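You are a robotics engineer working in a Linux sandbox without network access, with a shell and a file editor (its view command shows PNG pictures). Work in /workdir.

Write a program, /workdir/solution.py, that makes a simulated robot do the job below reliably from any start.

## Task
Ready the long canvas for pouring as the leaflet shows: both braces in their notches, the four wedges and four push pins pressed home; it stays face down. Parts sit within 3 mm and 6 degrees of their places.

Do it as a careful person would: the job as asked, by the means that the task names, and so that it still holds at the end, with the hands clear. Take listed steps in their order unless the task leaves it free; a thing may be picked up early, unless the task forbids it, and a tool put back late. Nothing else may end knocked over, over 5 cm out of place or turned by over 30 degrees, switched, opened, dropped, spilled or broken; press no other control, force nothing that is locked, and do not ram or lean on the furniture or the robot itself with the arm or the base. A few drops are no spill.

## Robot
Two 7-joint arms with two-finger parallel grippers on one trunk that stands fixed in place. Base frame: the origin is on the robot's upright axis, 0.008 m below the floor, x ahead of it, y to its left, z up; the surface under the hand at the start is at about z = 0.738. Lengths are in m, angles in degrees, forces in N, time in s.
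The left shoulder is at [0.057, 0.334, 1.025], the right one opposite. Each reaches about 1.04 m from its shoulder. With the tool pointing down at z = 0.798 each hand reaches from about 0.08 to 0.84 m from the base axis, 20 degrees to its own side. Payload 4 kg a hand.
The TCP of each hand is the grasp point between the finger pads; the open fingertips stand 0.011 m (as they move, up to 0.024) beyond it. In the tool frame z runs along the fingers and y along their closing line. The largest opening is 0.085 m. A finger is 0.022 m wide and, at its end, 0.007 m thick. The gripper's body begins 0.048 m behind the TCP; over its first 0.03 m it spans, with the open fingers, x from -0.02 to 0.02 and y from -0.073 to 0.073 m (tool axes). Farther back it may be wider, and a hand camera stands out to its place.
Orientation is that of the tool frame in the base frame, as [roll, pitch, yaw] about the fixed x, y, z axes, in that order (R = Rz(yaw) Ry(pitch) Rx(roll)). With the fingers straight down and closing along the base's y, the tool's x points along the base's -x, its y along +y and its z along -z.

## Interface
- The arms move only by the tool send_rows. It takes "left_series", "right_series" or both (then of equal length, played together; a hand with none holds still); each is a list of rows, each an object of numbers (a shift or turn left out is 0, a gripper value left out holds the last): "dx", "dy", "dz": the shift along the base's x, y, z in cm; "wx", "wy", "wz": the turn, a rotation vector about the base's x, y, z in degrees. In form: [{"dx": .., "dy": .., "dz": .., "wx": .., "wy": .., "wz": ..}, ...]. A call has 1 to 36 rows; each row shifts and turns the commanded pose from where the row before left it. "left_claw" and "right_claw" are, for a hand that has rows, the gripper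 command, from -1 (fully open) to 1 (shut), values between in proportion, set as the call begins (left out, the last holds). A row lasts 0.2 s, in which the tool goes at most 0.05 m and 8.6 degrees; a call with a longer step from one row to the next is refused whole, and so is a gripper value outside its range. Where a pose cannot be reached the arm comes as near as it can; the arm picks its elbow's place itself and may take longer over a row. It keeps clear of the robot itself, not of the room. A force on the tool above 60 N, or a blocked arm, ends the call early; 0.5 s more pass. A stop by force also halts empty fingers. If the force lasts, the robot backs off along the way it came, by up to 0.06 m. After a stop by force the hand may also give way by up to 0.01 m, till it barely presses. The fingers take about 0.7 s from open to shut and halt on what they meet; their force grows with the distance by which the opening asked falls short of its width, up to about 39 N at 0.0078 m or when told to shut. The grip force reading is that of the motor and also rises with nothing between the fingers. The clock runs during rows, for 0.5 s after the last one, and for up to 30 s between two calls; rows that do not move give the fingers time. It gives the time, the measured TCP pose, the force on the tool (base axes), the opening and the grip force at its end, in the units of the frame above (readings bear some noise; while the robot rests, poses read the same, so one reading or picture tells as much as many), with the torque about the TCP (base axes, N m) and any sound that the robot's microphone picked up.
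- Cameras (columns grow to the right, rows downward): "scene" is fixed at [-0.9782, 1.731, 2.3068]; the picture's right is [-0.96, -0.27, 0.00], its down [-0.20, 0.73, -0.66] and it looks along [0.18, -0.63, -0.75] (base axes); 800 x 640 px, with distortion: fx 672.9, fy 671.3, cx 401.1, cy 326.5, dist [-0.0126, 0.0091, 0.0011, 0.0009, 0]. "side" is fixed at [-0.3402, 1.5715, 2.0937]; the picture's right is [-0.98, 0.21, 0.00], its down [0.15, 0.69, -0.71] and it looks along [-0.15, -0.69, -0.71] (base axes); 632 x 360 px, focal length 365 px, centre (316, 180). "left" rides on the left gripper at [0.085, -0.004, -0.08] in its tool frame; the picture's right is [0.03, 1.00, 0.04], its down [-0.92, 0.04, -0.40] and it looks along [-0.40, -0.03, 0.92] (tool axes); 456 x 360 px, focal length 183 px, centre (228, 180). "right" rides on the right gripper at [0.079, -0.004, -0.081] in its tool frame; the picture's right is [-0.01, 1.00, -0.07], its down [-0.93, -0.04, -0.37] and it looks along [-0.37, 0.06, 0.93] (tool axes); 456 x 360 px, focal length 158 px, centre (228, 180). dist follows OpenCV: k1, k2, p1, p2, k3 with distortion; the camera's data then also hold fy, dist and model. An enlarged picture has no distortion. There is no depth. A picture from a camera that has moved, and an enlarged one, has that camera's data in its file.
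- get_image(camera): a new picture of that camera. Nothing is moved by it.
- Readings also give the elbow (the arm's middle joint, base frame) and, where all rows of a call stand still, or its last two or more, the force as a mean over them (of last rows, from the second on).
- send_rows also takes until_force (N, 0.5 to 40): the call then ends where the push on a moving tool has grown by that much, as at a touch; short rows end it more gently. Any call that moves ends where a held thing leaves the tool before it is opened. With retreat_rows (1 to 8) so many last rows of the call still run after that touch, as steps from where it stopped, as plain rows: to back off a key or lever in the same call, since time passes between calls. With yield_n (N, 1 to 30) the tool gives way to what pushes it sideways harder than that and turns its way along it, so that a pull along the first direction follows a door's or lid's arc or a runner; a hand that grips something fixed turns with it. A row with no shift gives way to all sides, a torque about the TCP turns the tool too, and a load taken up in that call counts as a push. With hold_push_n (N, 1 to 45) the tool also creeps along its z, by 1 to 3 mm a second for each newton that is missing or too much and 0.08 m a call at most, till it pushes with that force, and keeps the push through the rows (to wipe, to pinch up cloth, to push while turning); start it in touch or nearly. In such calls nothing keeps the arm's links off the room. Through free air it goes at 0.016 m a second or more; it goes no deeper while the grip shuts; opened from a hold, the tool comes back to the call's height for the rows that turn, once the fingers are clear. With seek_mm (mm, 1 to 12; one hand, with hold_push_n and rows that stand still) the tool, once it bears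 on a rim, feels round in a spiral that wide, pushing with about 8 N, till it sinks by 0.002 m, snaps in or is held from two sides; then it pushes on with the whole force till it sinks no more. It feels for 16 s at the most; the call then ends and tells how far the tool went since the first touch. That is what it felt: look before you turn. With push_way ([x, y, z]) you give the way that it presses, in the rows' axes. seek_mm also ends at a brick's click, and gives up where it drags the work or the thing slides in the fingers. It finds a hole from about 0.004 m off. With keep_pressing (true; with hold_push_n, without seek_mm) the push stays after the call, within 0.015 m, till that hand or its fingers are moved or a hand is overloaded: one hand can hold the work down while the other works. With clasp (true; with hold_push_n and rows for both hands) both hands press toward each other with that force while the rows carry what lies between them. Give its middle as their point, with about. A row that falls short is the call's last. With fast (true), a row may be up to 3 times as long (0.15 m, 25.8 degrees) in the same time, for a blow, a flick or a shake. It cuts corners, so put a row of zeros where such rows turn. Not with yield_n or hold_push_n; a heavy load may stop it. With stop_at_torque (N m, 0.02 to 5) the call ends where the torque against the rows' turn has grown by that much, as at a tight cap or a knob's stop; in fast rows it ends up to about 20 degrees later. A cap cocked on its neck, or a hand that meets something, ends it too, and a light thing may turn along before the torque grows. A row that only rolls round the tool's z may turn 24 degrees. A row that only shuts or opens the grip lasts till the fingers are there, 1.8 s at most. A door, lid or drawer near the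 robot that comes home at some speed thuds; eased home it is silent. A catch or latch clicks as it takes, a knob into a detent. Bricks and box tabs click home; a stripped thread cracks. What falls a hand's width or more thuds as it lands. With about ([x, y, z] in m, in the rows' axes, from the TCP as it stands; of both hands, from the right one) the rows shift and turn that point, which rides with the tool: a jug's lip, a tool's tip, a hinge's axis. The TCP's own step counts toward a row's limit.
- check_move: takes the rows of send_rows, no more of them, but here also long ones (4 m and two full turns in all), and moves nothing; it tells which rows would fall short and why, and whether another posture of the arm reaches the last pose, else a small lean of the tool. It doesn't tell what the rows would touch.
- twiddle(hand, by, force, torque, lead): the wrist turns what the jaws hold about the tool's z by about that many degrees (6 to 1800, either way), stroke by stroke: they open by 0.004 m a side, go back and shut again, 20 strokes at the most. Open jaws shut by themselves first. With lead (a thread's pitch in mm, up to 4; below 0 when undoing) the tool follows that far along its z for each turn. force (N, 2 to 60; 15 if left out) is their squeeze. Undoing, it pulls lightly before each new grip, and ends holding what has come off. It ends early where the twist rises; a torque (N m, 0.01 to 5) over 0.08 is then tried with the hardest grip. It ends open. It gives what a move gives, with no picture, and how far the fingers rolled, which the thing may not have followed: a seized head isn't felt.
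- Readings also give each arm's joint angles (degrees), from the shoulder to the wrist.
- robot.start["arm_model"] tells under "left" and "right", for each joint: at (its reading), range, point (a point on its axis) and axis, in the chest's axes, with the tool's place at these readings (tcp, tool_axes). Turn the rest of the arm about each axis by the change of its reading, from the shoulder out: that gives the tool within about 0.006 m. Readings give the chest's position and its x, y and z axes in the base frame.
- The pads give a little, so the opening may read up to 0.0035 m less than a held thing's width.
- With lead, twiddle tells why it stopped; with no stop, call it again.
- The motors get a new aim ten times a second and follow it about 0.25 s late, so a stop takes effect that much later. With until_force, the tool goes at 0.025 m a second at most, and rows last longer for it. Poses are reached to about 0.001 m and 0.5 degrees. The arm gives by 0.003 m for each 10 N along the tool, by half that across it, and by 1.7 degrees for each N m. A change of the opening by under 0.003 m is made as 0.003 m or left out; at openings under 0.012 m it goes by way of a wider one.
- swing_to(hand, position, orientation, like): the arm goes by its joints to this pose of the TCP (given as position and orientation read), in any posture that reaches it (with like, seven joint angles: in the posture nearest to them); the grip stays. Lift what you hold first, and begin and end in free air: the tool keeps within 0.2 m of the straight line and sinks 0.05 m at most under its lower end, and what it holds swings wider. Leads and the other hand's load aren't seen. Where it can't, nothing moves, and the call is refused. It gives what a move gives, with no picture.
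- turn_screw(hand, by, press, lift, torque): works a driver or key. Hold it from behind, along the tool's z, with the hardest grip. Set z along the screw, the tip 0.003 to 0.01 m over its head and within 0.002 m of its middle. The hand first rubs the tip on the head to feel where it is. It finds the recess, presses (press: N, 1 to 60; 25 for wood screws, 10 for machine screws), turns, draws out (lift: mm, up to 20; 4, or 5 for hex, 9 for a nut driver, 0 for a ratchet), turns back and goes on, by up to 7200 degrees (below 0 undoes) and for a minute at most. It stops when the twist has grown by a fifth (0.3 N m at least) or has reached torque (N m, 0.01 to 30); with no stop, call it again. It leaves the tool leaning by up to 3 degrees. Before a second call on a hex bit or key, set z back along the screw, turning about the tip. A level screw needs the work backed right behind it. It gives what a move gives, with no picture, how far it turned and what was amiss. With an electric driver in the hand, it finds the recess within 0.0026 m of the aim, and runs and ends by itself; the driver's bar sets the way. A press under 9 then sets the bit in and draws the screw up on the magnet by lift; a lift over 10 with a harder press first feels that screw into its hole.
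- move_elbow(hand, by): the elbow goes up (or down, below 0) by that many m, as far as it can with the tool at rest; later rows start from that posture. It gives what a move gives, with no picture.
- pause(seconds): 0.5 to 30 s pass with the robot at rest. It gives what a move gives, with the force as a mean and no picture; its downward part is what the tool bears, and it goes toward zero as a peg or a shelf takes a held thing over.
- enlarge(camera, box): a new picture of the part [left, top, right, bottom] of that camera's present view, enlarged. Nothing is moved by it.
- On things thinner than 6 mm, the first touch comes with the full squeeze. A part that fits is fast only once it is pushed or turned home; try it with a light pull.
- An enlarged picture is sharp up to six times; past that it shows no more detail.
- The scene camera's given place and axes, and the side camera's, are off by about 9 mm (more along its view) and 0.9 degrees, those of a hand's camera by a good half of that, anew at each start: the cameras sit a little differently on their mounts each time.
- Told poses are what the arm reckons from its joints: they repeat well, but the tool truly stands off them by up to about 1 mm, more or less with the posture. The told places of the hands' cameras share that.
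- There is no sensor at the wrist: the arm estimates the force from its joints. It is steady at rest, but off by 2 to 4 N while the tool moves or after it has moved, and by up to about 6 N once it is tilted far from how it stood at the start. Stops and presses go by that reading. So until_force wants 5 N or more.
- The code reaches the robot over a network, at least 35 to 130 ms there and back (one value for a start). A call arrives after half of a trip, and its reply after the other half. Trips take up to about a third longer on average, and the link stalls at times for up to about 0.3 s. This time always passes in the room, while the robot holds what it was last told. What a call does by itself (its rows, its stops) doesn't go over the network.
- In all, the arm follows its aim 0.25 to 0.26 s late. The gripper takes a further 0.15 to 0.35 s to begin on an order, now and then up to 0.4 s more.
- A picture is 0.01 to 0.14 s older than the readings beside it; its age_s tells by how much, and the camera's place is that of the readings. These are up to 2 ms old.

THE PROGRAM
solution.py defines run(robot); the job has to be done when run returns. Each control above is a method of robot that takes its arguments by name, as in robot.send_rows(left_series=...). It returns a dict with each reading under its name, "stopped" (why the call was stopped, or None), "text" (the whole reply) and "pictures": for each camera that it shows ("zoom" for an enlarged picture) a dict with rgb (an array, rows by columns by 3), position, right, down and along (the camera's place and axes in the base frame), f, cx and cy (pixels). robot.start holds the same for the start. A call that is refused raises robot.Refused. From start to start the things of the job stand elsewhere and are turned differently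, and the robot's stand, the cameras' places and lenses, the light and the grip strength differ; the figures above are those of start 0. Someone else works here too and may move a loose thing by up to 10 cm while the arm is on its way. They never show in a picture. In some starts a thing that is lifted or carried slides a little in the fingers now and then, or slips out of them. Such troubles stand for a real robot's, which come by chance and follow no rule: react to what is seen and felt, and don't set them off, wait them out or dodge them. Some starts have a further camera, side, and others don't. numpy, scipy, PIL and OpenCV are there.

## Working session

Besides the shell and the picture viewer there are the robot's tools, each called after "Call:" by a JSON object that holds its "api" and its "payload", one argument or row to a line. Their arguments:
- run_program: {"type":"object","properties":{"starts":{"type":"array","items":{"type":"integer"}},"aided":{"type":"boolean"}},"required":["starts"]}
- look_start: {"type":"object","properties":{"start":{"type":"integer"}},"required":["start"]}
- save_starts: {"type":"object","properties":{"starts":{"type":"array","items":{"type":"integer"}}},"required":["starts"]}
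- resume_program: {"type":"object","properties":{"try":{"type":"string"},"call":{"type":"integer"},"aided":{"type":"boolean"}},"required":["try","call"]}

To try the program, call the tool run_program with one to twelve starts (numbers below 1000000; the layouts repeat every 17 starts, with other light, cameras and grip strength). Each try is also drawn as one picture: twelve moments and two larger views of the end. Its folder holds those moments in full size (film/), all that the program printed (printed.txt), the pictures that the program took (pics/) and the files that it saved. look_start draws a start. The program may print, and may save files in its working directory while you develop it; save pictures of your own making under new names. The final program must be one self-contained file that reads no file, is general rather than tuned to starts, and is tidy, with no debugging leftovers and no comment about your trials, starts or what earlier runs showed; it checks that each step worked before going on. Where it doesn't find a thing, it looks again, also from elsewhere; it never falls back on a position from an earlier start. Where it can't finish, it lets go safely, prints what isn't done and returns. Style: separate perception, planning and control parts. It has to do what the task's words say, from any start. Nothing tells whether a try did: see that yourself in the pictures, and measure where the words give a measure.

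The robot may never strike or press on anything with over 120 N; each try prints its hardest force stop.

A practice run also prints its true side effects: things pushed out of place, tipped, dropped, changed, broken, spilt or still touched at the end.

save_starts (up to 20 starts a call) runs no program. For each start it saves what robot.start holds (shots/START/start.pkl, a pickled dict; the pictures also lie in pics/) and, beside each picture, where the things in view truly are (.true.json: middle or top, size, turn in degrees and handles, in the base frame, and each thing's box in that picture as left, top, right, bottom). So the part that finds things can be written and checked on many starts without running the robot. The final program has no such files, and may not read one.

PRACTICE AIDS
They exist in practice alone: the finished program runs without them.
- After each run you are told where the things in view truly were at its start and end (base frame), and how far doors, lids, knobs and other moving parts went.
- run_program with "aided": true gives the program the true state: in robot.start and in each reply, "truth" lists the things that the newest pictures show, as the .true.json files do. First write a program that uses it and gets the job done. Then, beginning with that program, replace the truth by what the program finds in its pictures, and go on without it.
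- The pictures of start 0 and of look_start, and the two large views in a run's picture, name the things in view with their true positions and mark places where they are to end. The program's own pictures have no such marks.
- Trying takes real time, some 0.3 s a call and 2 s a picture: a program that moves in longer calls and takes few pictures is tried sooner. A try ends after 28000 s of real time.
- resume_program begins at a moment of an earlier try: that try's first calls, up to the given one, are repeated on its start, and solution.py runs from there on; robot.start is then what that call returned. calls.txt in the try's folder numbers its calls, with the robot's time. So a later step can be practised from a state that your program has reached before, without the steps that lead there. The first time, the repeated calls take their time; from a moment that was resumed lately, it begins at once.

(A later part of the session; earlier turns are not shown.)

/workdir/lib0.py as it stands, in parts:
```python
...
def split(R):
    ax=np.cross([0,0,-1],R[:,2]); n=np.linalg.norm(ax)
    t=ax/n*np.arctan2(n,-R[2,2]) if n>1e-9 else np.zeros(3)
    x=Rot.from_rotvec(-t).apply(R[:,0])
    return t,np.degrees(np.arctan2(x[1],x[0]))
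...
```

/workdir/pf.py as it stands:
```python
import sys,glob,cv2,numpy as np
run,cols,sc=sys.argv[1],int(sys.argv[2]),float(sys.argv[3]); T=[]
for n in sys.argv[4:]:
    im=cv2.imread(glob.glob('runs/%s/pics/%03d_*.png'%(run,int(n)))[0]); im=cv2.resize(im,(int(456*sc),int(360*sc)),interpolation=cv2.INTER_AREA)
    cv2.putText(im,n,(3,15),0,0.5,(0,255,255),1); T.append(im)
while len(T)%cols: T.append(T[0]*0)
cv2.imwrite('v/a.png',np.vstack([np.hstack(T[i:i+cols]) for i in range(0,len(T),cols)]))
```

Call:
{"api": "run_program", "payload": {
  "starts": [400002,400020,400038,400056,400074,400092,400110,400128,400146]
}}

```text
start 400002: the program ran to its end; ended at 678 s after 430 calls; force stops 0; side effects: none; picture: runs/028_start400002/film.png
truly, at the start (base frame, m): canvas brace middle [0.672, 0.103, 0.757], turned -97.0 degrees; canvas brace middle [0.508, -0.416, 0.757], turned 56.0 degrees; canvas wedge middle [0.478, 0.179, 0.768], turned 86.0 degrees; giant push pin middle [0.435, -0.489, 0.77], turned -94.0 degrees; canvas wedge middle [0.53, 0.176, 0.768], turned 86.0 degrees; giant push pin middle [0.486, -0.492, 0.77], turned -94.0 degrees; canvas wedge middle [0.581, 0.173, 0.768], turned 84.0 degrees; giant push pin middle [0.538, -0.495, 0.77], turned -13.0 degrees; canvas wedge middle [0.633, 0.169, 0.768], turned 86.0 degrees; giant push pin middle [0.59, -0.499, 0.77], turned -94.0 degrees; long blank canvas middle [0.541, -0.16, 0.763], turned -94.0 degrees; canvas work board middle [0.522, -0.159, 0.749], turned -94.0 degrees; canvas leaflet middle [0.825, -0.161, 0.864], turned -88.0 degrees
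truly, at the end (base frame, m): canvas brace middle [0.536, -0.223, 0.77], turned -94.0 degrees; canvas brace middle [0.545, -0.096, 0.77], turned 86.0 degrees; canvas wedge middle [0.457, -0.218, 0.777], turned 86.0 degrees; giant push pin middle [0.478, 0.015, 0.783], turned -33.0 degrees; canvas wedge middle [0.615, -0.229, 0.777], turned 86.0 degrees; giant push pin middle [0.627, 0.005, 0.783], turned -33.0 degrees; canvas wedge middle [0.466, -0.09, 0.777], turned 86.0 degrees; giant push pin middle [0.454, -0.323, 0.783], turned -13.0 degrees; canvas wedge middle [0.624, -0.101, 0.777], turned 86.0 degrees; giant push pin middle [0.603, -0.334, 0.783], turned -93.0 degrees; long blank canvas middle [0.54, -0.159, 0.763], turned -94.0 degrees; canvas work board middle [0.522, -0.159, 0.749], turned -94.0 degrees; canvas leaflet middle [0.825, -0.161, 0.864], turned -88.0 degrees
The canvas is ready for pouring.

start 400020: the program ran to its end; ended at 687 s after 422 calls; force stops 0; side effects: none; picture: runs/028_start400020/film.png
truly, at the start (base frame, m): canvas brace middle [0.446, 0.196, 0.748], turned -116.0 degrees; canvas brace middle [0.571, -0.644, 0.752], turned -164.0 degrees; canvas wedge middle [0.466, 0.104, 0.764], turned 104.0 degrees; giant push pin middle [0.633, -0.571, 0.766], turned 27.0 degrees; canvas wedge middle [0.518, 0.116, 0.764], turned 104.0 degrees; giant push pin middle [0.685, -0.558, 0.766], turned -76.0 degrees; canvas wedge middle [0.571, 0.129, 0.764], turned 104.0 degrees; giant push pin middle [0.737, -0.545, 0.766], turned 175.0 degrees; canvas wedge middle [0.623, 0.142, 0.764], turned 104.0 degrees; giant push pin middle [0.789, -0.532, 0.766], turned -85.0 degrees; long blank canvas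 middle [0.635, -0.213, 0.759], turned -76.0 degrees; canvas work board middle [0.616, -0.217, 0.745], turned -76.0 degrees
truly, at the end (base frame, m): canvas brace middle [0.651, -0.276, 0.766], turned -76.0 degrees; canvas brace middle [0.619, -0.147, 0.766], turned -76.0 degrees; canvas wedge middle [0.571, -0.296, 0.774], turned -76.0 degrees; giant push pin middle [0.518, -0.059, 0.78], turned 74.0 degrees; canvas wedge middle [0.539, -0.167, 0.774], turned 104.0 degrees; giant push pin middle [0.602, -0.402, 0.78], turned -76.0 degrees; canvas wedge middle [0.699, -0.128, 0.774], turned 104.0 degrees; giant push pin middle [0.668, -0.023, 0.78], turned -155.0 degrees; canvas wedge middle [0.731, -0.257, 0.774], turned -76.0 degrees; giant push pin middle [0.752, -0.365, 0.78], turned -86.0 degrees; long blank canvas middle [0.635, -0.212, 0.759], turned -76.0 degrees; canvas work board middle [0.616, -0.217, 0.745], turned -76.0 degrees; canvas leaflet middle [0.905, -0.141, 0.862], turned -74.0 degrees
The canvas is ready for pouring.

start 400038: the program ran to its end; ended at 866 s after 568 calls; force stops 0; side effects: none; picture: runs/028_start400038/film.png
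truly, at the start (base frame, m): canvas brace middle [0.635, 0.157, 0.762], turned -62.0 degrees; canvas brace middle [0.501, -0.541, 0.762], turned -178.0 degrees; canvas wedge middle [0.44, 0.164, 0.773], turned 101.0 degrees; giant push pin middle [0.574, -0.502, 0.775], turned 85.0 degrees; canvas wedge middle [0.492, 0.174, 0.773], turned 101.0 degrees; giant push pin middle [0.625, -0.492, 0.775], turned -79.0 degrees; canvas wedge middle [0.544, 0.185, 0.773], turned 101.0 degrees; giant push pin middle [0.677, -0.481, 0.775], turned -79.0 degrees; canvas wedge middle [0.595, 0.195, 0.773], turned -80.0 degrees; giant push pin middle [0.728, -0.471, 0.775], turned -79.0 degrees; long blank canvas middle [0.591, -0.152, 0.768], turned -79.0 degrees; canvas work board middle [0.573, -0.156, 0.754], turned -79.0 degrees; canvas leaflet middle [0.861, -0.07, 0.872], turned -73.0 degrees
truly, at the end (base frame, m): canvas brace middle [0.605, -0.217, 0.775], turned -79.0 degrees; canvas brace middle [0.579, -0.089, 0.775], turned -79.0 degrees; canvas wedge middle [0.526, -0.232, 0.782], turned 101.0 degrees; giant push pin middle [0.552, -0.336, 0.789], turned 115.0 degrees; canvas wedge middle [0.684, -0.201, 0.782], turned 101.0 degrees; giant push pin middle [0.7, -0.307, 0.789], turned -49.0 degrees; canvas wedge middle [0.659, -0.073, 0.782], turned 101.0 degrees; giant push pin middle [0.485, 0.001, 0.789], turned -18.0 degrees; canvas wedge middle [0.5, -0.105, 0.782], turned -79.0 degrees; giant push pin middle [0.633, 0.031, 0.788], turned -19.0 degrees; long blank canvas middle [0.592, -0.153, 0.768], turned -79.0 degrees; canvas work board middle [0.573, -0.156, 0.754], turned -79.0 degrees; canvas leaflet middle [0.861, -0.07, 0.872], turned -73.0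 degrees
The canvas is ready for pouring.

start 400056: the program ran to its end; ended at 742 s after 497 calls; force stops 0; side effects: none; picture: runs/028_start400056/film.png
truly, at the start (base frame, m): canvas brace middle [0.504, 0.001, 0.756], turned -105.0 degrees; canvas brace middle [0.39, -0.677, 0.741], turned -99.0 degrees; canvas wedge middle [0.421, 0.089, 0.768], turned 83.0 degrees; giant push pin middle [0.341, -0.581, 0.769], turned -97.0 degrees; canvas wedge middle [0.472, 0.083, 0.768], turned 83.0 degrees; giant push pin middle [0.393, -0.587, 0.769], turned 54.0 degrees; canvas wedge middle [0.524, 0.077, 0.768], turned 83.0 degrees; giant push pin middle [0.445, -0.593, 0.769], turned -97.0 degrees; canvas wedge middle [0.576, 0.07, 0.768], turned 85.0 degrees; giant push pin middle [0.496, -0.599, 0.769], turned -97.0 degrees; long blank canvas middle [0.466, -0.256, 0.763], turned -97.0 degrees; canvas work board middle [0.447, -0.254, 0.748], turned -97.0 degrees; canvas leaflet middle [0.735, -0.268, 0.862], turned -100.0 degrees
truly, at the end (base frame, m): canvas brace middle [0.458, -0.321, 0.769], turned -97.0 degrees; canvas brace middle [0.473, -0.193, 0.769], turned -97.0 degrees; canvas wedge middle [0.378, -0.311, 0.777], turned 83.0 degrees; giant push pin middle [0.371, -0.418, 0.783], turned -66.0 degrees; canvas wedge middle [0.393, -0.183, 0.777], turned 83.0 degrees; giant push pin middle [0.411, -0.078, 0.783], turned 114.0 degrees; canvas wedge middle [0.537, -0.33, 0.777], turned 83.0 degrees; giant push pin middle [0.56, -0.096, 0.783], turned -33.0 degrees; canvas wedge middle [0.552, -0.202, 0.777], turned 83.0 degrees; giant push pin middle [0.519, -0.435, 0.783], turned -67.0 degrees; long blank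 canvas middle [0.465, -0.257, 0.763], turned -97.0 degrees; canvas work board middle [0.447, -0.254, 0.748], turned -97.0 degrees; canvas leaflet middle [0.735, -0.268, 0.862], turned -100.0 degrees
The canvas is ready for pouring.

start 400074: the program ran to its end; ended at 678 s after 433 calls; force stops 0; side effects: none; picture: runs/028_start400074/film.png
truly, at the start (base frame, m): canvas brace middle [0.404, -0.105, 0.762], turned -107.0 degrees; canvas brace middle [0.33, -0.848, 0.757], turned 129.0 degrees; canvas wedge middle [0.421, -0.042, 0.774], turned 74.0 degrees; giant push pin middle [0.244, -0.702, 0.775], turned -94.0 degrees; canvas wedge middle [0.474, -0.055, 0.774], turned 76.0 degrees; giant push pin middle [0.304, -0.736, 0.776], turned -104.0 degrees; canvas wedge middle [0.527, -0.068, 0.774], turned 76.0 degrees; giant push pin middle [0.357, -0.749, 0.776], turned -104.0 degrees; canvas wedge middle [0.58, -0.081, 0.774], turned 76.0 degrees; giant push pin middle [0.41, -0.763, 0.776], turned -104.0 degrees; long blank canvas middle [0.423, -0.404, 0.769], turned -104.0 degrees; canvas work board middle [0.403, -0.399, 0.754], turned -104.0 degrees
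truly, at the end (base frame, m): canvas brace middle [0.438, -0.338, 0.776], turned -104.0 degrees; canvas brace middle [0.406, -0.468, 0.776], turned -104.0 degrees; canvas wedge middle [0.357, -0.318, 0.783], turned 76.0 degrees; giant push pin middle [0.304, -0.557, 0.79], turned -62.0 degrees; canvas wedge middle [0.487, -0.488, 0.783], turned -104.0 degrees; giant push pin middle [0.389, -0.211, 0.79], turned -44.0 degrees; canvas wedge middle [0.519, -0.358, 0.783], turned 77.0 degrees; giant push pin middle [0.541, -0.249, 0.79], turned -44.0 degrees; canvas wedge middle [0.325, -0.449, 0.783], turned -104.0 degrees; giant push pin middle [0.456, -0.595, 0.79], turned -103.0 degrees; long blank canvas middle [0.422, -0.403, 0.769], turned -104.0 degrees; canvas work board middle [0.403, -0.399, 0.754], turned -104.0 degrees; canvas leaflet middle [0.694, -0.468, 0.875], turned -104.0 degrees
The canvas is ready for pouring.

start 400092: the program ran to its end; ended at 848 s after 539 calls; force stops 0; side effects: none; picture: runs/028_start400092/film.png
truly, at the start (base frame, m): canvas brace middle [0.341, -0.154, 0.754], turned -170.0 degrees; canvas brace middle [0.438, -0.602, 0.754], turned -101.0 degrees; canvas wedge middle [0.456, 0.057, 0.766], turned 82.0 degrees; giant push pin middle [0.35, -0.629, 0.768], turned -99.0 degrees; canvas wedge middle [0.509, 0.049, 0.766], turned 81.0 degrees; giant push pin middle [0.403, -0.637, 0.768], turned -40.0 degrees; canvas wedge middle [0.562, 0.041, 0.766], turned 81.0 degrees; giant push pin middle [0.456, -0.645, 0.768], turned 95.0 degrees; canvas wedge middle [0.615, 0.033, 0.766], turned 81.0 degrees; giant push pin middle [0.51, -0.653, 0.768], turned -33.0 degrees; long blank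 canvas middle [0.49, -0.299, 0.761], turned -99.0 degrees; canvas work board middle [0.471, -0.296, 0.747], turned -99.0 degrees; canvas leaflet middle [0.775, -0.322, 0.858], turned -105.0 degrees
truly, at the end (base frame, m): canvas brace middle [0.481, -0.364, 0.768], turned 81.0 degrees; canvas brace middle [0.501, -0.233, 0.768], turned -98.0 degrees; canvas wedge middle [0.399, -0.352, 0.776], turned 82.0 degrees; giant push pin middle [0.388, -0.461, 0.783], turned -68.0 degrees; canvas wedge middle [0.562, -0.376, 0.776], turned 81.0 degrees; giant push pin middle [0.593, -0.136, 0.782], turned 10.0 degrees; canvas wedge middle [0.582, -0.245, 0.776], turned -99.0 degrees; giant push pin middle [0.44, -0.113, 0.782], turned 154.0 degrees; canvas wedge middle [0.419, -0.221, 0.776], turned -98.0 degrees; giant push pin middle [0.541, -0.484, 0.782], turned -2.0 degrees; long blank canvas middle [0.491, -0.298, 0.761], turned -98.0 degrees; canvas work board middle [0.471, -0.296, 0.747], turned -99.0 degrees; canvas leaflet middle [0.775, -0.322, 0.858], turned -105.0 degrees
Setback: the right arm stopped in row 5 (right hand): the held thing left the tool; the commanded pose is now the measured one
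Setback: the right arm stopped in row 6 (right hand): the held thing left the tool; the commanded pose is now the measured one
The canvas is ready for pouring.

start 400110: the program ran to its end; ended at 783 s after 507 calls; force stops 0; side effects: none; picture: runs/028_start400110/film.png
truly, at the start (base frame, m): canvas brace middle [0.52, 0.243, 0.759], turned -69.0 degrees; canvas brace middle [0.433, -0.067, 0.759], turned 175.0 degrees; canvas wedge middle [0.421, 0.267, 0.771], turned 104.0 degrees; giant push pin middle [0.593, -0.408, 0.773], turned -76.0 degrees; canvas wedge middle [0.473, 0.28, 0.771], turned 104.0 degrees; giant push pin middle [0.645, -0.395, 0.773], turned -41.0 degrees; canvas wedge middle [0.526, 0.294, 0.771], turned 104.0 degrees; giant push pin middle [0.698, -0.382, 0.773], turned -76.0 degrees; canvas wedge middle [0.578, 0.307, 0.771], turned -74.0 degrees; giant push pin middle [0.75, -0.369, 0.773], turned -76.0 degrees; long blank canvas middle [0.593, -0.049, 0.766], turned -76.0 degrees; canvas work board middle [0.574, -0.054, 0.751], turned -76.0 degrees
truly, at the end (base frame, m): canvas brace middle [0.61, -0.114, 0.773], turned -76.0 degrees; canvas brace middle [0.577, 0.015, 0.773], turned 104.0 degrees; canvas wedge middle [0.497, -0.005, 0.781], turned 104.0 degrees; giant push pin middle [0.475, 0.103, 0.787], turned -16.0 degrees; canvas wedge middle [0.69, -0.094, 0.781], turned 104.0 degrees; giant push pin middle [0.712, -0.201, 0.788], turned -11.0 degrees; canvas wedge middle [0.657, 0.036, 0.781], turned 104.0 degrees; giant push pin middle [0.562, -0.24, 0.787], turned -46.0 degrees; canvas wedge middle [0.53, -0.134, 0.781], turned -76.0 degrees; giant push pin middle [0.625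, 0.141, 0.787], turned -16.0 degrees; long blank canvas middle [0.593, -0.049, 0.766], turned -76.0 degrees; canvas work board middle [0.574, -0.054, 0.751], turned -76.0 degrees; canvas leaflet middle [0.849, 0.031, 0.872], turned -76.0 degrees
The canvas is ready for pouring.

start 400128: the program ran to its end; ended at 740 s after 476 calls; force stops 0; side effects: none; picture: runs/028_start400128/film.png
truly, at the start (base frame, m): canvas brace middle [0.392, 0.017, 0.753], turned 70.0 degrees; canvas brace middle [0.484, -0.513, 0.753], turned -76.0 degrees; canvas wedge middle [0.395, 0.088, 0.765], turned -90.0 degrees; giant push pin middle [0.421, -0.61, 0.766], turned -88.0 degrees; canvas wedge middle [0.45, 0.09, 0.765], turned -90.0 degrees; giant push pin middle [0.475, -0.608, 0.766], turned -88.0 degrees; canvas wedge middle [0.504, 0.091, 0.765], turned -89.0 degrees; giant push pin middle [0.529, -0.606, 0.766], turned -88.0 degrees; canvas wedge middle [0.558, 0.093, 0.765], turned 92.0 degrees; giant push pin middle [0.583, -0.605, 0.766], turned -179.0 degrees; long blank canvas middle [0.497, -0.258, 0.76], turned -88.0 degrees; canvas work board middle [0.477, -0.259, 0.745], turned -88.0 degrees; canvas leaflet middle [0.764, -0.227, 0.866], turned -88.0 degrees
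truly, at the end (base frame, m): canvas brace middle [0.494, -0.193, 0.766], turned 92.0 degrees; canvas brace middle [0.499, -0.326, 0.766], turned -88.0 degrees; canvas wedge middle [0.416, -0.329, 0.774], turned 92.0 degrees; giant push pin middle [0.425, -0.439, 0.78], turned -88.0 degrees; canvas wedge middle [0.411, -0.195, 0.774], turned -88.0 degrees; giant push pin middle [0.413, -0.085, 0.78], turned -27.0 degrees; canvas wedge middle [0.582, -0.323, 0.774], turned 92.0 degrees; giant push pin middle [0.581, -0.433, 0.781], turned -58.0 degrees; canvas wedge middle [0.577, -0.189, 0.774], turned 92.0 degrees; giant push pin middle [0.568, -0.079, 0.78], turned -119.0 degrees; long blank canvas middle [0.497, -0.259, 0.76], turned -88.0 degrees; canvas work board middle [0.477, -0.259, 0.745], turned -88.0 degrees; canvas leaflet middle [0.764, -0.227, 0.866], turned -88.0 degrees
Setback: the right arm stopped in row 11 (right hand): the held thing left the tool; the commanded pose is now the measured one
The canvas is ready for pouring.

start 400146: the program ran to its end; ended at 689 s after 468 calls; force stops 0; side effects: none; picture: runs/028_start400146/film.png
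truly, at the start (base frame, m): canvas brace middle [0.346, -0.165, 0.761], turned -177.0 degrees; canvas brace middle [0.608, -0.64, 0.745], turned -74.0 degrees; canvas wedge middle [0.376, 0.137, 0.773], turned 98.0 degrees; giant push pin middle [0.474, -0.557, 0.775], turned -82.0 degrees; canvas wedge middle [0.429, 0.144, 0.773], turned 98.0 degrees; giant push pin middle [0.527, -0.549, 0.775], turned -82.0 degrees; canvas wedge middle [0.483, 0.152, 0.773], turned -84.0 degrees; giant push pin middle [0.581, -0.541, 0.775], turned -82.0 degrees; canvas wedge middle [0.537, 0.16, 0.773], turned 100.0 degrees; giant push pin middle [0.635, -0.534, 0.775], turned 151.0 degrees; long blank canvas middle [0.513, -0.197, 0.768], turned -82.0 degrees; canvas work board middle [0.493, -0.2, 0.753], turned -82.0 degrees
truly, at the end (base frame, m): canvas brace middle [0.503, -0.132, 0.775], turned 98.0 degrees; canvas brace middle [0.521, -0.265, 0.775], turned -82.0 degrees; canvas wedge middle [0.439, -0.276, 0.783], turned 98.0 degrees; giant push pin middle [0.46, -0.385, 0.789], turned -52.0 degrees; canvas wedge middle [0.42, -0.144, 0.783], turned 98.0 degrees; giant push pin middle [0.565, -0.012, 0.789], turned -22.0 degrees; canvas wedge middle [0.604, -0.253, 0.783], turned 98.0 degrees; giant push pin middle [0.41, -0.033, 0.789], turned -18.0 degrees; canvas wedge middle [0.585, -0.121, 0.783], turned 98.0 degrees; giant push pin middle [0.614, -0.364, 0.789], turned -179.0 degrees; long blank canvas middle [0.512, -0.199, 0.768], turned -82.0 degrees; canvas work board middle [0.493, -0.2, 0.753], turned -82.0 degrees; canvas leaflet middle [0.784, -0.14, 0.865], turned -78.0 degrees
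Setback: the right arm stopped in row 7 (right hand): the held thing left the tool; the commanded pose is now the measured one
The canvas is ready for pouring.
```

Call:
{"api": "run_program", "payload": {
  "starts": [850001,850019,850037,850055,850073,850091,850109,850127]
}}

```text
start 850001: the program ran to its end; ended at 748 s after 482 calls; force stops 0; side effects: none; picture: runs/029_start850001/film.png
truly, at the start (base frame, m): canvas brace middle [0.517, 0.109, 0.745], turned 53.0 degrees; canvas brace middle [0.43, -0.604, 0.742], turned 110.0 degrees; canvas wedge middle [0.488, 0.199, 0.758], turned 78.0 degrees; giant push pin middle [0.341, -0.492, 0.759], turned -102.0 degrees; canvas wedge middle [0.541, 0.188, 0.758], turned 76.0 degrees; giant push pin middle [0.394, -0.503, 0.759], turned -102.0 degrees; canvas wedge middle [0.595, 0.176, 0.758], turned 78.0 degrees; giant push pin middle [0.448, -0.514, 0.759], turned -102.0 degrees; canvas wedge middle [0.648, 0.165, 0.758], turned 78.0 degrees; giant push pin middle [0.501, -0.526, 0.759], turned -102.0 degrees; long blank canvas middle [0.502, -0.165, 0.752], turned -102.0 degrees; canvas work board middle [0.482, -0.161, 0.738], turned -102.0 degrees; canvas leaflet middle [0.765, -0.213, 0.859], turned -101.0 degrees
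truly, at the end (base frame, m): canvas brace middle [0.488, -0.232, 0.759], turned 78.0 degrees; canvas brace middle [0.515, -0.099, 0.759], turned 79.0 degrees; canvas wedge middle [0.597, -0.116, 0.767], turned 79.0 degrees; giant push pin middle [0.388, -0.325, 0.774], turned -71.0 degrees; canvas wedge middle [0.433, -0.082, 0.767], turned 78.0 degrees; giant push pin middle [0.614, -0.006, 0.774], turned -72.0 degrees; canvas wedge middle [0.57, -0.249, 0.767], turned 78.0 degrees; giant push pin middle [0.46, 0.026, 0.773], turned -42.0 degrees; canvas wedge middle [0.405, -0.215, 0.768], turned 78.0 degrees; giant push pin middle [0.542, -0.357, 0.774], turned -101.0 degrees; long blank canvas middle [0.501, -0.165, 0.752], turned -102.0 degrees; canvas work board middle [0.482, -0.161, 0.738], turned -102.0 degrees; canvas leaflet middle [0.765, -0.213, 0.859], turned -101.0 degrees
Setback: the right arm stopped in row 5 (right hand): the held thing left the tool; the commanded pose is now the measured one
The canvas is ready for pouring.

start 850019: the program ran to its end; ended at 679 s after 447 calls; force stops 0; side effects: none; picture: runs/029_start850019/film.png
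truly, at the start (base frame, m): canvas brace middle [0.494, 0.227, 0.762], turned -94.0 degrees; canvas brace middle [0.371, -0.438, 0.762], turned 7.0 degrees; canvas wedge middle [0.393, 0.151, 0.774], turned 92.0 degrees; giant push pin middle [0.428, -0.545, 0.775], turned -87.0 degrees; canvas wedge middle [0.447, 0.153, 0.774], turned 93.0 degrees; giant push pin middle [0.482, -0.543, 0.775], turned -87.0 degrees; canvas wedge middle [0.501, 0.156, 0.774], turned 93.0 degrees; giant push pin middle [0.536, -0.54, 0.775], turned -87.0 degrees; canvas wedge middle [0.555, 0.159, 0.774], turned 94.0 degrees; giant push pin middle [0.59, -0.537, 0.775], turned 179.0 degrees; long blank canvas middle [0.499, -0.193, 0.768], turned -87.0 degrees; canvas work board middle [0.479, -0.194, 0.754], turned -87.0 degrees
truly, at the end (base frame, m): canvas brace middle [0.494, -0.126, 0.775], turned -87.0 degrees; canvas brace middle [0.502, -0.259, 0.775], turned 93.0 degrees; canvas wedge middle [0.584, -0.254, 0.783], turned 93.0 degrees; giant push pin middle [0.43, -0.373, 0.789], turned -57.0 degrees; canvas wedge middle [0.419, -0.263, 0.783], turned 93.0 degrees; giant push pin middle [0.566, -0.012, 0.789], turned -27.0 degrees; canvas wedge middle [0.412, -0.13, 0.783], turned 93.0 degrees; giant push pin middle [0.411, -0.02, 0.789], turned -27.0 degrees; canvas wedge middle [0.577, -0.121, 0.783], turned 93.0 degrees; giant push pin middle [0.585, -0.364, 0.789], turned -150.0 degrees; long blank canvas middle [0.498, -0.192, 0.768], turned -87.0 degrees; canvas work board middle [0.479, -0.194, 0.754], turned -87.0 degrees; canvas leaflet middle [0.782, -0.167, 0.861], turned -90.0 degrees
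The canvas is ready for pouring.

start 850037: the program ran to its end; ended at 783 s after 515 calls; force stops 0; side effects: none; picture: runs/029_start850037/film.png
truly, at the start (base frame, m): canvas brace middle [0.449, 0.15, 0.752], turned 124.0 degrees; canvas brace middle [0.396, -0.463, 0.752], turned 62.0 degrees; canvas wedge middle [0.45, 0.248, 0.764], turned 91.0 degrees; giant push pin middle [0.466, -0.438, 0.765], turned -89.0 degrees; canvas wedge middle [0.503, 0.25, 0.764], turned 91.0 degrees; giant push pin middle [0.519, -0.437, 0.765], turned -89.0 degrees; canvas wedge middle [0.556, 0.251, 0.764], turned 91.0 degrees; giant push pin middle [0.572, -0.436, 0.765], turned -89.0 degrees; canvas wedge middle [0.61, 0.252, 0.764], turned 91.0 degrees; giant push pin middle [0.626, -0.434, 0.765], turned -89.0 degrees; long blank canvas middle [0.545, -0.093, 0.758], turned -89.0 degrees; canvas work board middle [0.526, -0.093, 0.744], turned -89.0 degrees
truly, at the end (base frame, m): canvas brace middle [0.544, -0.027, 0.765], turned 92.0 degrees; canvas brace middle [0.547, -0.159, 0.765], turned 92.0 degrees; canvas wedge middle [0.629, -0.157, 0.773], turned 92.0 degrees; giant push pin middle [0.474, -0.269, 0.779], turned -58.0 degrees; canvas wedge middle [0.462, -0.03, 0.773], turned 92.0 degrees; giant push pin middle [0.626, -0.265, 0.779], turned -89.0 degrees; canvas wedge middle [0.625, -0.025, 0.773], turned 91.0 degrees; giant push pin middle [0.465, 0.079, 0.779], turned -58.0 degrees; canvas wedge middle [0.466, -0.161, 0.773], turned 92.0 degrees; giant push pin middle [0.617, 0.083, 0.779], turned -59.0 degrees; long blank canvas middle [0.545, -0.093, 0.758], turned -88.0 degrees; canvas work board middle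 [0.526, -0.093, 0.744], turned -89.0 degrees; canvas leaflet middle [0.828, -0.077, 0.865], turned -88.0 degrees
Setback: the fingers met something on their way to the brace
The canvas is ready for pouring.

start 850055: the program ran to its end; ended at 716 s after 469 calls; force stops 0; side effects: none; picture: runs/029_start850055/film.png
truly, at the start (base frame, m): canvas brace middle [0.736, 0.019, 0.744], turned -27.0 degrees; canvas brace middle [0.607, -0.727, 0.744], turned -179.0 degrees; canvas wedge middle [0.509, 0.012, 0.755], turned 82.0 degrees; giant push pin middle [0.417, -0.645, 0.757], turned -98.0 degrees; canvas wedge middle [0.56, 0.005, 0.755], turned 82.0 degrees; giant push pin middle [0.468, -0.652, 0.757], turned 10.0 degrees; canvas wedge middle [0.611, -0.002, 0.755], turned 82.0 degrees; giant push pin middle [0.519, -0.659, 0.757], turned -98.0 degrees; canvas wedge middle [0.662, -0.01, 0.755], turned 82.0 degrees; giant push pin middle [0.57, -0.666, 0.757], turned 135.0 degrees; long blank canvas middle [0.546, -0.328, 0.75], turned -98.0 degrees; canvas work board middle [0.528, -0.326, 0.736], turned -98.0 degrees; canvas leaflet middle [0.828, -0.341, 0.851], turned -102.0 degrees
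truly, at the end (base frame, m): canvas brace middle [0.538, -0.39, 0.757], turned 82.0 degrees; canvas brace middle [0.555, -0.265, 0.757], turned 82.0 degrees; canvas wedge middle [0.46, -0.379, 0.764], turned 83.0 degrees; giant push pin middle [0.496, -0.151, 0.77], turned -36.0 degrees; canvas wedge middle [0.477, -0.254, 0.764], turned 82.0 degrees; giant push pin middle [0.643, -0.171, 0.77], turned 80.0 degrees; canvas wedge middle [0.616, -0.401, 0.764], turned 82.0 degrees; giant push pin middle [0.451, -0.484, 0.77], turned -68.0 degrees; canvas wedge middle [0.633, -0.275, 0.764], turned 82.0 degrees; giant push pin middle [0.597, -0.504, 0.77], turned 165.0 degrees; long blank canvas middle [0.547, -0.327, 0.75], turned -98.0 degrees; canvas work board middle [0.528, -0.325, 0.736], turned -98.0 degrees; canvas leaflet middle [0.828, -0.341, 0.851], turned -102.0 degrees
Setback: the right arm stopped in row 15 (right hand): the held thing left the tool; the commanded pose is now the measured one
The canvas is ready for pouring.

start 850073: the program ran to its end; ended at 794 s after 493 calls; force stops 0; side effects: none; picture: runs/029_start850073/film.png
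truly, at the start (base frame, m): canvas brace middle [0.712, 0.072, 0.751], turned 83.0 degrees; canvas brace middle [0.31, -0.529, 0.752], turned -96.0 degrees; canvas wedge middle [0.501, 0.186, 0.763], turned 77.0 degrees; giant push pin middle [0.354, -0.472, 0.765], turned 140.0 degrees; canvas wedge middle [0.552, 0.174, 0.763], turned 77.0 degrees; giant push pin middle [0.405, -0.484, 0.765], turned -175.0 degrees; canvas wedge middle [0.603, 0.163, 0.763], turned 77.0 degrees; giant push pin middle [0.456, -0.495, 0.765], turned -103.0 degrees; canvas wedge middle [0.654, 0.151, 0.763], turned 77.0 degrees; giant push pin middle [0.507, -0.507, 0.765], turned 83.0 degrees; long blank canvas middle [0.511, -0.162, 0.758], turned -103.0 degrees; canvas work board middle [0.492, -0.158, 0.744], turned -103.0 degrees; canvas leaflet middle [0.793, -0.221, 0.866], turned -101.0 degrees
truly, at the end (base frame, m): canvas brace middle [0.524, -0.099, 0.765], turned 77.0 degrees; canvas brace middle [0.496, -0.225, 0.765], turned -103.0 degrees; canvas wedge middle [0.418, -0.206, 0.772], turned 77.0 degrees; giant push pin middle [0.399, -0.311, 0.779], turned 170.0 degrees; canvas wedge middle [0.574, -0.242, 0.772], turned 77.0 degrees; giant push pin middle [0.475, 0.022, 0.778], turned -116.0 degrees; canvas wedge middle [0.447, -0.081, 0.772], turned 77.0 degrees; giant push pin middle [0.621, -0.012, 0.778], turned -83.0 degrees; canvas wedge middle [0.603, -0.117, 0.772], turned 77.0 degrees; giant push pin middle [0.545, -0.345, 0.779], turned 84.0 degrees; long blank canvas middle [0.51, -0.161, 0.758], turned -103.0 degrees; canvas work board middle [0.492, -0.158, 0.744], turned -103.0 degrees; canvas leaflet middle [0.793, -0.221, 0.866], turned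 -101.0 degrees
Setback: the right arm stopped in row 5 (right hand): the held thing left the tool; the commanded pose is now the measured one
The canvas is ready for pouring.

start 850091: the program ran to its end; ended at 631 s after 421 calls; force stops 0; side effects: none; picture: runs/029_start850091/film.png
truly, at the start (base frame, m): canvas brace middle [0.613, 0.038, 0.763], turned 76.0 degrees; canvas brace middle [0.661, -0.536, 0.759], turned 35.0 degrees; canvas wedge middle [0.48, 0.143, 0.775], turned 83.0 degrees; giant push pin middle [0.395, -0.562, 0.777], turned 170.0 degrees; canvas wedge middle [0.534, 0.136, 0.775], turned 83.0 degrees; giant push pin middle [0.449, -0.569, 0.777], turned -57.0 degrees; canvas wedge middle [0.589, 0.13, 0.775], turned 83.0 degrees; giant push pin middle [0.504, -0.575, 0.777], turned 75.0 degrees; canvas wedge middle [0.643, 0.123, 0.775], turned 85.0 degrees; giant push pin middle [0.559, -0.582, 0.777], turned -132.0 degrees; long blank canvas middle [0.527, -0.22, 0.77], turned -97.0 degrees; canvas work board middle [0.507, -0.218, 0.755], turned -97.0 degrees
truly, at the end (base frame, m): canvas brace middle [0.518, -0.288, 0.777], turned 83.0 degrees; canvas brace middle [0.535, -0.153, 0.777], turned 83.0 degrees; canvas wedge middle [0.435, -0.278, 0.785], turned 83.0 degrees; giant push pin middle [0.427, -0.389, 0.791], turned -153.0 degrees; canvas wedge middle [0.451, -0.143, 0.785], turned 83.0 degrees; giant push pin middle [0.47, -0.032, 0.791], turned 14.0 degrees; canvas wedge middle [0.602, -0.298, 0.785], turned 83.0 degrees; giant push pin middle [0.627, -0.051, 0.791], turned 135.0 degrees; canvas wedge middle [0.619, -0.163, 0.785], turned 83.0 degrees; giant push pin middle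 [0.584, -0.408, 0.791], turned -102.0 degrees; long blank canvas middle [0.527, -0.22, 0.77], turned -97.0 degrees; canvas work board middle [0.507, -0.218, 0.755], turned -97.0 degrees; canvas leaflet middle [0.8, -0.241, 0.869], turned -97.0 degrees
The canvas is ready for pouring.

start 850109: the program ran to its end; ended at 733 s after 478 calls; force stops 0; side effects: none; picture: runs/029_start850109/film.png
truly, at the start (base frame, m): canvas brace middle [0.477, 0.129, 0.752], turned -85.0 degrees; canvas brace middle [0.334, -0.567, 0.752], turned 179.0 degrees; canvas wedge middle [0.466, 0.073, 0.763], turned 86.0 degrees; giant push pin middle [0.413, -0.607, 0.765], turned -94.0 degrees; canvas wedge middle [0.518, 0.069, 0.763], turned 86.0 degrees; giant push pin middle [0.465, -0.612, 0.765], turned -25.0 degrees; canvas wedge middle [0.571, 0.065, 0.763], turned 84.0 degrees; giant push pin middle [0.518, -0.616, 0.765], turned -94.0 degrees; canvas wedge middle [0.624, 0.061, 0.763], turned 86.0 degrees; giant push pin middle [0.571, -0.62, 0.765], turned -94.0 degrees; long blank canvas middle [0.525, -0.274, 0.758], turned -94.0 degrees; canvas work board middle [0.506, -0.273, 0.744], turned -94.0 degrees; canvas leaflet middle [0.8, -0.297, 0.858], turned -96.0 degrees
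truly, at the end (base frame, m): canvas brace middle [0.52, -0.339, 0.765], turned -95.0 degrees; canvas brace middle [0.531, -0.209, 0.765], turned -95.0 degrees; canvas wedge middle [0.439, -0.332, 0.773], turned 86.0 degrees; giant push pin middle [0.587, -0.453, 0.779], turned -60.0 degrees; canvas wedge middle [0.45, -0.202, 0.773], turned 85.0 degrees; giant push pin middle [0.436, -0.44, 0.779], turned 5.0 degrees; canvas wedge middle [0.601, -0.346, 0.773], turned 85.0 degrees; giant push pin middle [0.616, -0.108, 0.779], turned -31.0 degrees; canvas wedge middle [0.612, -0.215, 0.773], turned 85.0 degrees; giant push pin middle [0.464, -0.095, 0.779], turned -34.0 degrees; long blank canvas middle [0.526, -0.274, 0.758], turned -95.0 degrees; canvas work board middle [0.506, -0.273, 0.744], turned -94.0 degrees; canvas leaflet middle [0.8, -0.297, 0.858], turned -96.0 degrees
The canvas is ready for pouring.

start 850127: the program ran to its end; ended at 664 s after 435 calls; force stops 0; side effects: none; picture: runs/029_start850127/film.png
truly, at the start (base frame, m): canvas brace middle [0.344, 0.098, 0.751], turned 8.0 degrees; canvas brace middle [0.597, -0.59, 0.751], turned 13.0 degrees; canvas wedge middle [0.43, 0.052, 0.763], turned 87.0 degrees; giant push pin middle [0.392, -0.617, 0.765], turned -93.0 degrees; canvas wedge middle [0.482, 0.049, 0.763], turned 87.0 degrees; giant push pin middle [0.444, -0.62, 0.765], turned -93.0 degrees; canvas wedge middle [0.533, 0.047, 0.763], turned 87.0 degrees; giant push pin middle [0.496, -0.622, 0.765], turned -93.0 degrees; canvas wedge middle [0.585, 0.044, 0.763], turned 87.0 degrees; giant push pin middle [0.548, -0.625, 0.765], turned -93.0 degrees; long blank canvas middle [0.496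, -0.287, 0.758], turned -93.0 degrees; canvas work board middle [0.477, -0.286, 0.744], turned -93.0 degrees
truly, at the end (base frame, m): canvas brace middle [0.499, -0.223, 0.765], turned -93.0 degrees; canvas brace middle [0.492, -0.351, 0.765], turned 87.0 degrees; canvas wedge middle [0.42, -0.219, 0.772], turned 87.0 degrees; giant push pin middle [0.412, -0.453, 0.778], turned -93.0 degrees; canvas wedge middle [0.579, -0.228, 0.772], turned 87.0 degrees; giant push pin middle [0.561, -0.461, 0.778], turned -63.0 degrees; canvas wedge middle [0.572, -0.356, 0.772], turned 87.0 degrees; giant push pin middle [0.431, -0.113, 0.778], turned 25.0 degrees; canvas wedge middle [0.413, -0.347, 0.772], turned 87.0 degrees; giant push pin middle [0.579, -0.122, 0.778], turned -33.0 degrees; long blank canvas middle [0.496, -0.288, 0.758], turned -93.0 degrees; canvas work board middle [0.477, -0.286, 0.744], turned -93.0 degrees; canvas leaflet middle [0.787, -0.276, 0.866], turned -90.0 degrees; parcel work board middle [0.557, -0.29, 0.617], turned -93.0 degrees
Setback: the right arm stopped in row 7 (right hand): the held thing left the tool; the commanded pose is now the measured one
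The canvas is ready for pouring.
```

View /workdir/runs/028_start400092/film.png

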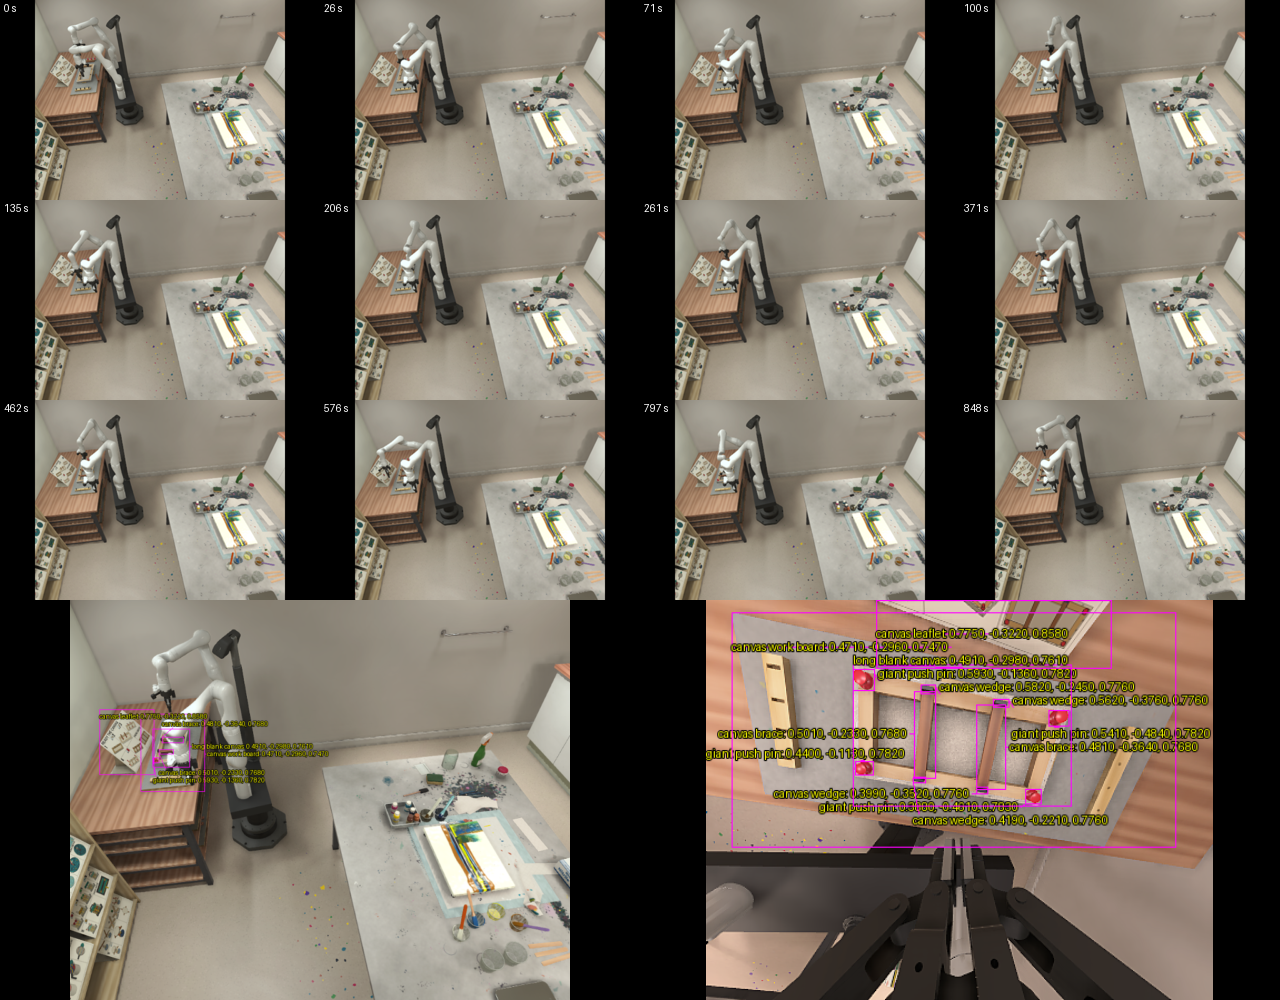

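```bash
cd /workdir && cmp solution.py runs/029_start850127/solution.py && cmp solution.py runs/028_start400002/solution.py && echo same && cat > endcheck.py <<'E'
import numpy as np, glob, cv2
from scipy.optimize import least_squares
# start: canvas x y z yaw | 2 braces, 4 wedges, 4 pins (mm), as reported after each try
D='''400002 540 -159 763 -94|536 -223 770 545 -96 770 457 -218 777 615 -229 777 466 -90 777 624 -101 777 478 15 783 627 5 783 454 -323 783 603 -334 783
400020 635 -212 759 -76|651 -276 766 619 -147 766 571 -296 774 539 -167 774 699 -128 774 731 -257 774 518 -59 780 602 -402 780 668 -23 780 752 -365 780
400038 592 -153 768 -79|605 -217 775 579 -89 775 526 -232 782 684 -201 782 659 -73 782 500 -105 782 552 -336 789 700 -307 789 485 1 789 633 31 788
400056 465 -257 763 -97|458 -321 769 473 -193 769 378 -311 777 393 -183 777 537 -330 777 552 -202 777 371 -418 783 411 -78 783 560 -96 783 519 -435 783
400074 422 -403 769 -104|438 -338 776 406 -468 776 357 -318 783 487 -488 783 519 -358 783 325 -449 783 304 -557 790 389 -211 790 541 -249 790 456 -595 790
400092 491 -298 761 -98|481 -364 768 501 -233 768 399 -352 776 562 -376 776 582 -245 776 419 -221 776 388 -461 783 593 -136 782 440 -113 782 541 -484 782
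400110 593 -49 766 -76|610 -114 773 577 15 773 497 -5 781 690 -94 781 657 36 781 530 -134 781 475 103 787 712 -201 788 562 -240 787 625 141 787
400128 497 -259 760 -88|494 -193 766 499 -326 766 416 -329 774 411 -195 774 582 -323 774 577 -189 774 425 -439 780 413 -85 780 581 -433 781 568 -79 780
400146 512 -199 768 -82|503 -132 775 521 -265 775 439 -276 783 420 -144 783 604 -253 783 585 -121 783 460 -385 789 565 -12 789 410 -33 789 614 -364 789
850001 501 -165 752 -102|488 -232 759 515 -99 759 597 -116 767 433 -82 767 570 -249 767 405 -215 768 388 -325 774 614 -6 774 460 26 773 542 -357 774
850019 498 -192 768 -87|494 -126 775 502 -259 775 584 -254 783 419 -263 783 412 -130 783 577 -121 783 430 -373 789 566 -12 789 411 -20 789 585 -364 789
850037 545 -93 758 -88|544 -27 765 547 -159 765 629 -157 773 462 -30 773 625 -25 773 466 -161 773 474 -269 779 626 -265 779 465 79 779 617 83 779
850055 547 -327 750 -98|538 -390 757 555 -265 757 460 -379 764 477 -254 764 616 -401 764 633 -275 764 496 -151 770 643 -171 770 451 -484 770 597 -504 770
850073 510 -161 758 -103|524 -99 765 496 -225 765 418 -206 772 574 -242 772 447 -81 772 603 -117 772 399 -311 779 475 22 778 621 -12 778 545 -345 779
850091 527 -220 770 -97|518 -288 777 535 -153 777 435 -278 785 451 -143 785 602 -298 785 619 -163 785 427 -389 791 470 -32 791 627 -51 791 584 -408 791
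850109 526 -274 758 -95|520 -339 765 531 -209 765 439 -332 773 450 -202 773 601 -346 773 612 -215 773 587 -453 779 436 -440 779 616 -108 779 464 -95 779
850127 496 -288 758 -93|499 -223 765 492 -351 765 420 -219 772 579 -228 772 572 -356 772 413 -347 772 412 -453 778 561 -461 778 431 -113 778 579 -122 778'''
N=np.array([(0,66.7,7)]*2+[(83.2,66.7,14.8)]*4+[(78,177.5,21.1)]*4)
for l in D.split('\n'):
    a,b=l.split('|'); a=np.array(a.split(),float); P=np.array(b.split(),float).reshape(10,3)-a[1:4]
    def r(v):
        t=np.radians(a[4]+90+v[0]); R=np.array([[np.cos(t),-np.sin(t),0],[np.sin(t),np.cos(t),0],[0,0,1]])
        return (np.abs(P@R)-v[1]*N).ravel()
    v=least_squares(r,[0,1],bounds=([-.5,.9],[.5,1.1])).x
    print(int(a[0]),'%.1f'%np.linalg.norm(r(v).reshape(10,3),axis=1).max(),end=' | ')
T=[cv2.resize(cv2.imread(sorted(glob.glob(d+'/pics/*.png'))[-1]),(266,210),interpolation=cv2.INTER_AREA) for d in sorted(glob.glob('runs/02[89]_*'))]
F=[f for f in sorted(glob.glob('runs/029_start850037/pics/*.png')) if 115<=int(f.split('/')[-1][:3])<=175]
print([f.split('/')[-1][:3] for f in F])
T.append(T[0]*0); cv2.imwrite('v/b.png',np.vstack([np.hstack(T[i:i+6]) for i in range(0,18,6)]))
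open('v/n.txt','w').write(' '.join(f.split('/')[-1][:3] for f in F))
E
python3 endcheck.py; python3 pf.py 029_start850037 6 0.5 $(cat v/n.txt)
```

```text
same
400002 1.3 | 400020 0.7 | 400038 1.1 | 400056 1.0 | 400074 1.3 | 400092 1.2 | 400110 1.2 | 400128 1.3 | 400146 1.1 | 850001 1.4 | 850019 0.8 | 850037 1.1 | 850055 0.9 | 850073 1.5 | 850091 1.2 | 850109 1.1 | 850127 1.4 | ['115', '117', '120', '122', '128', '130', '133', '135', '142', '155', '157', '159', '161', '163', '166', '168']
```

View /workdir/v/b.png

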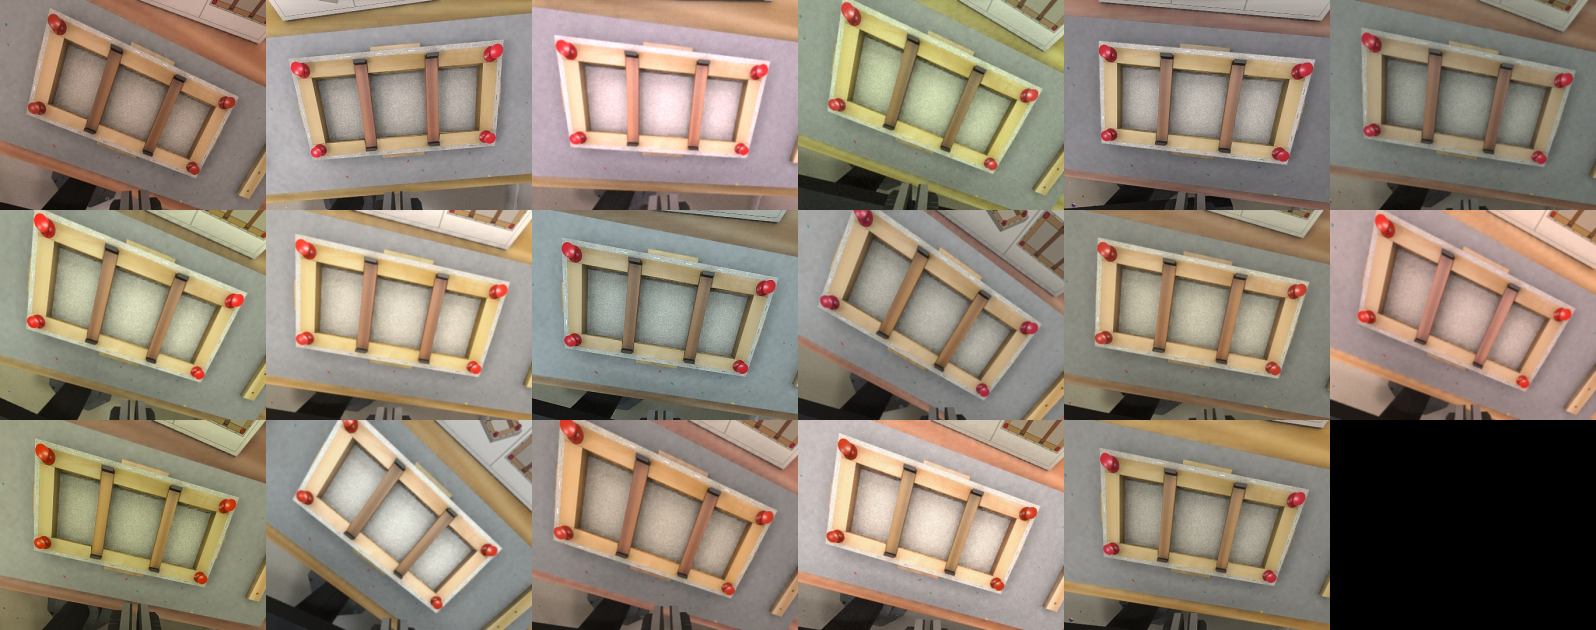

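View /workdir/v/a.png

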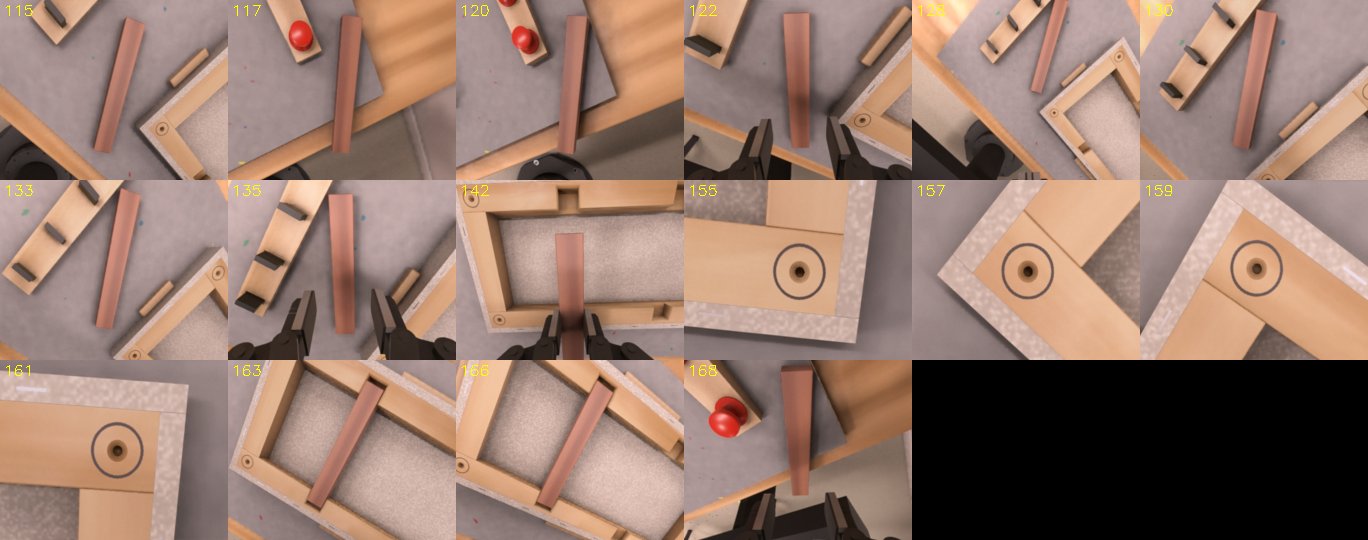

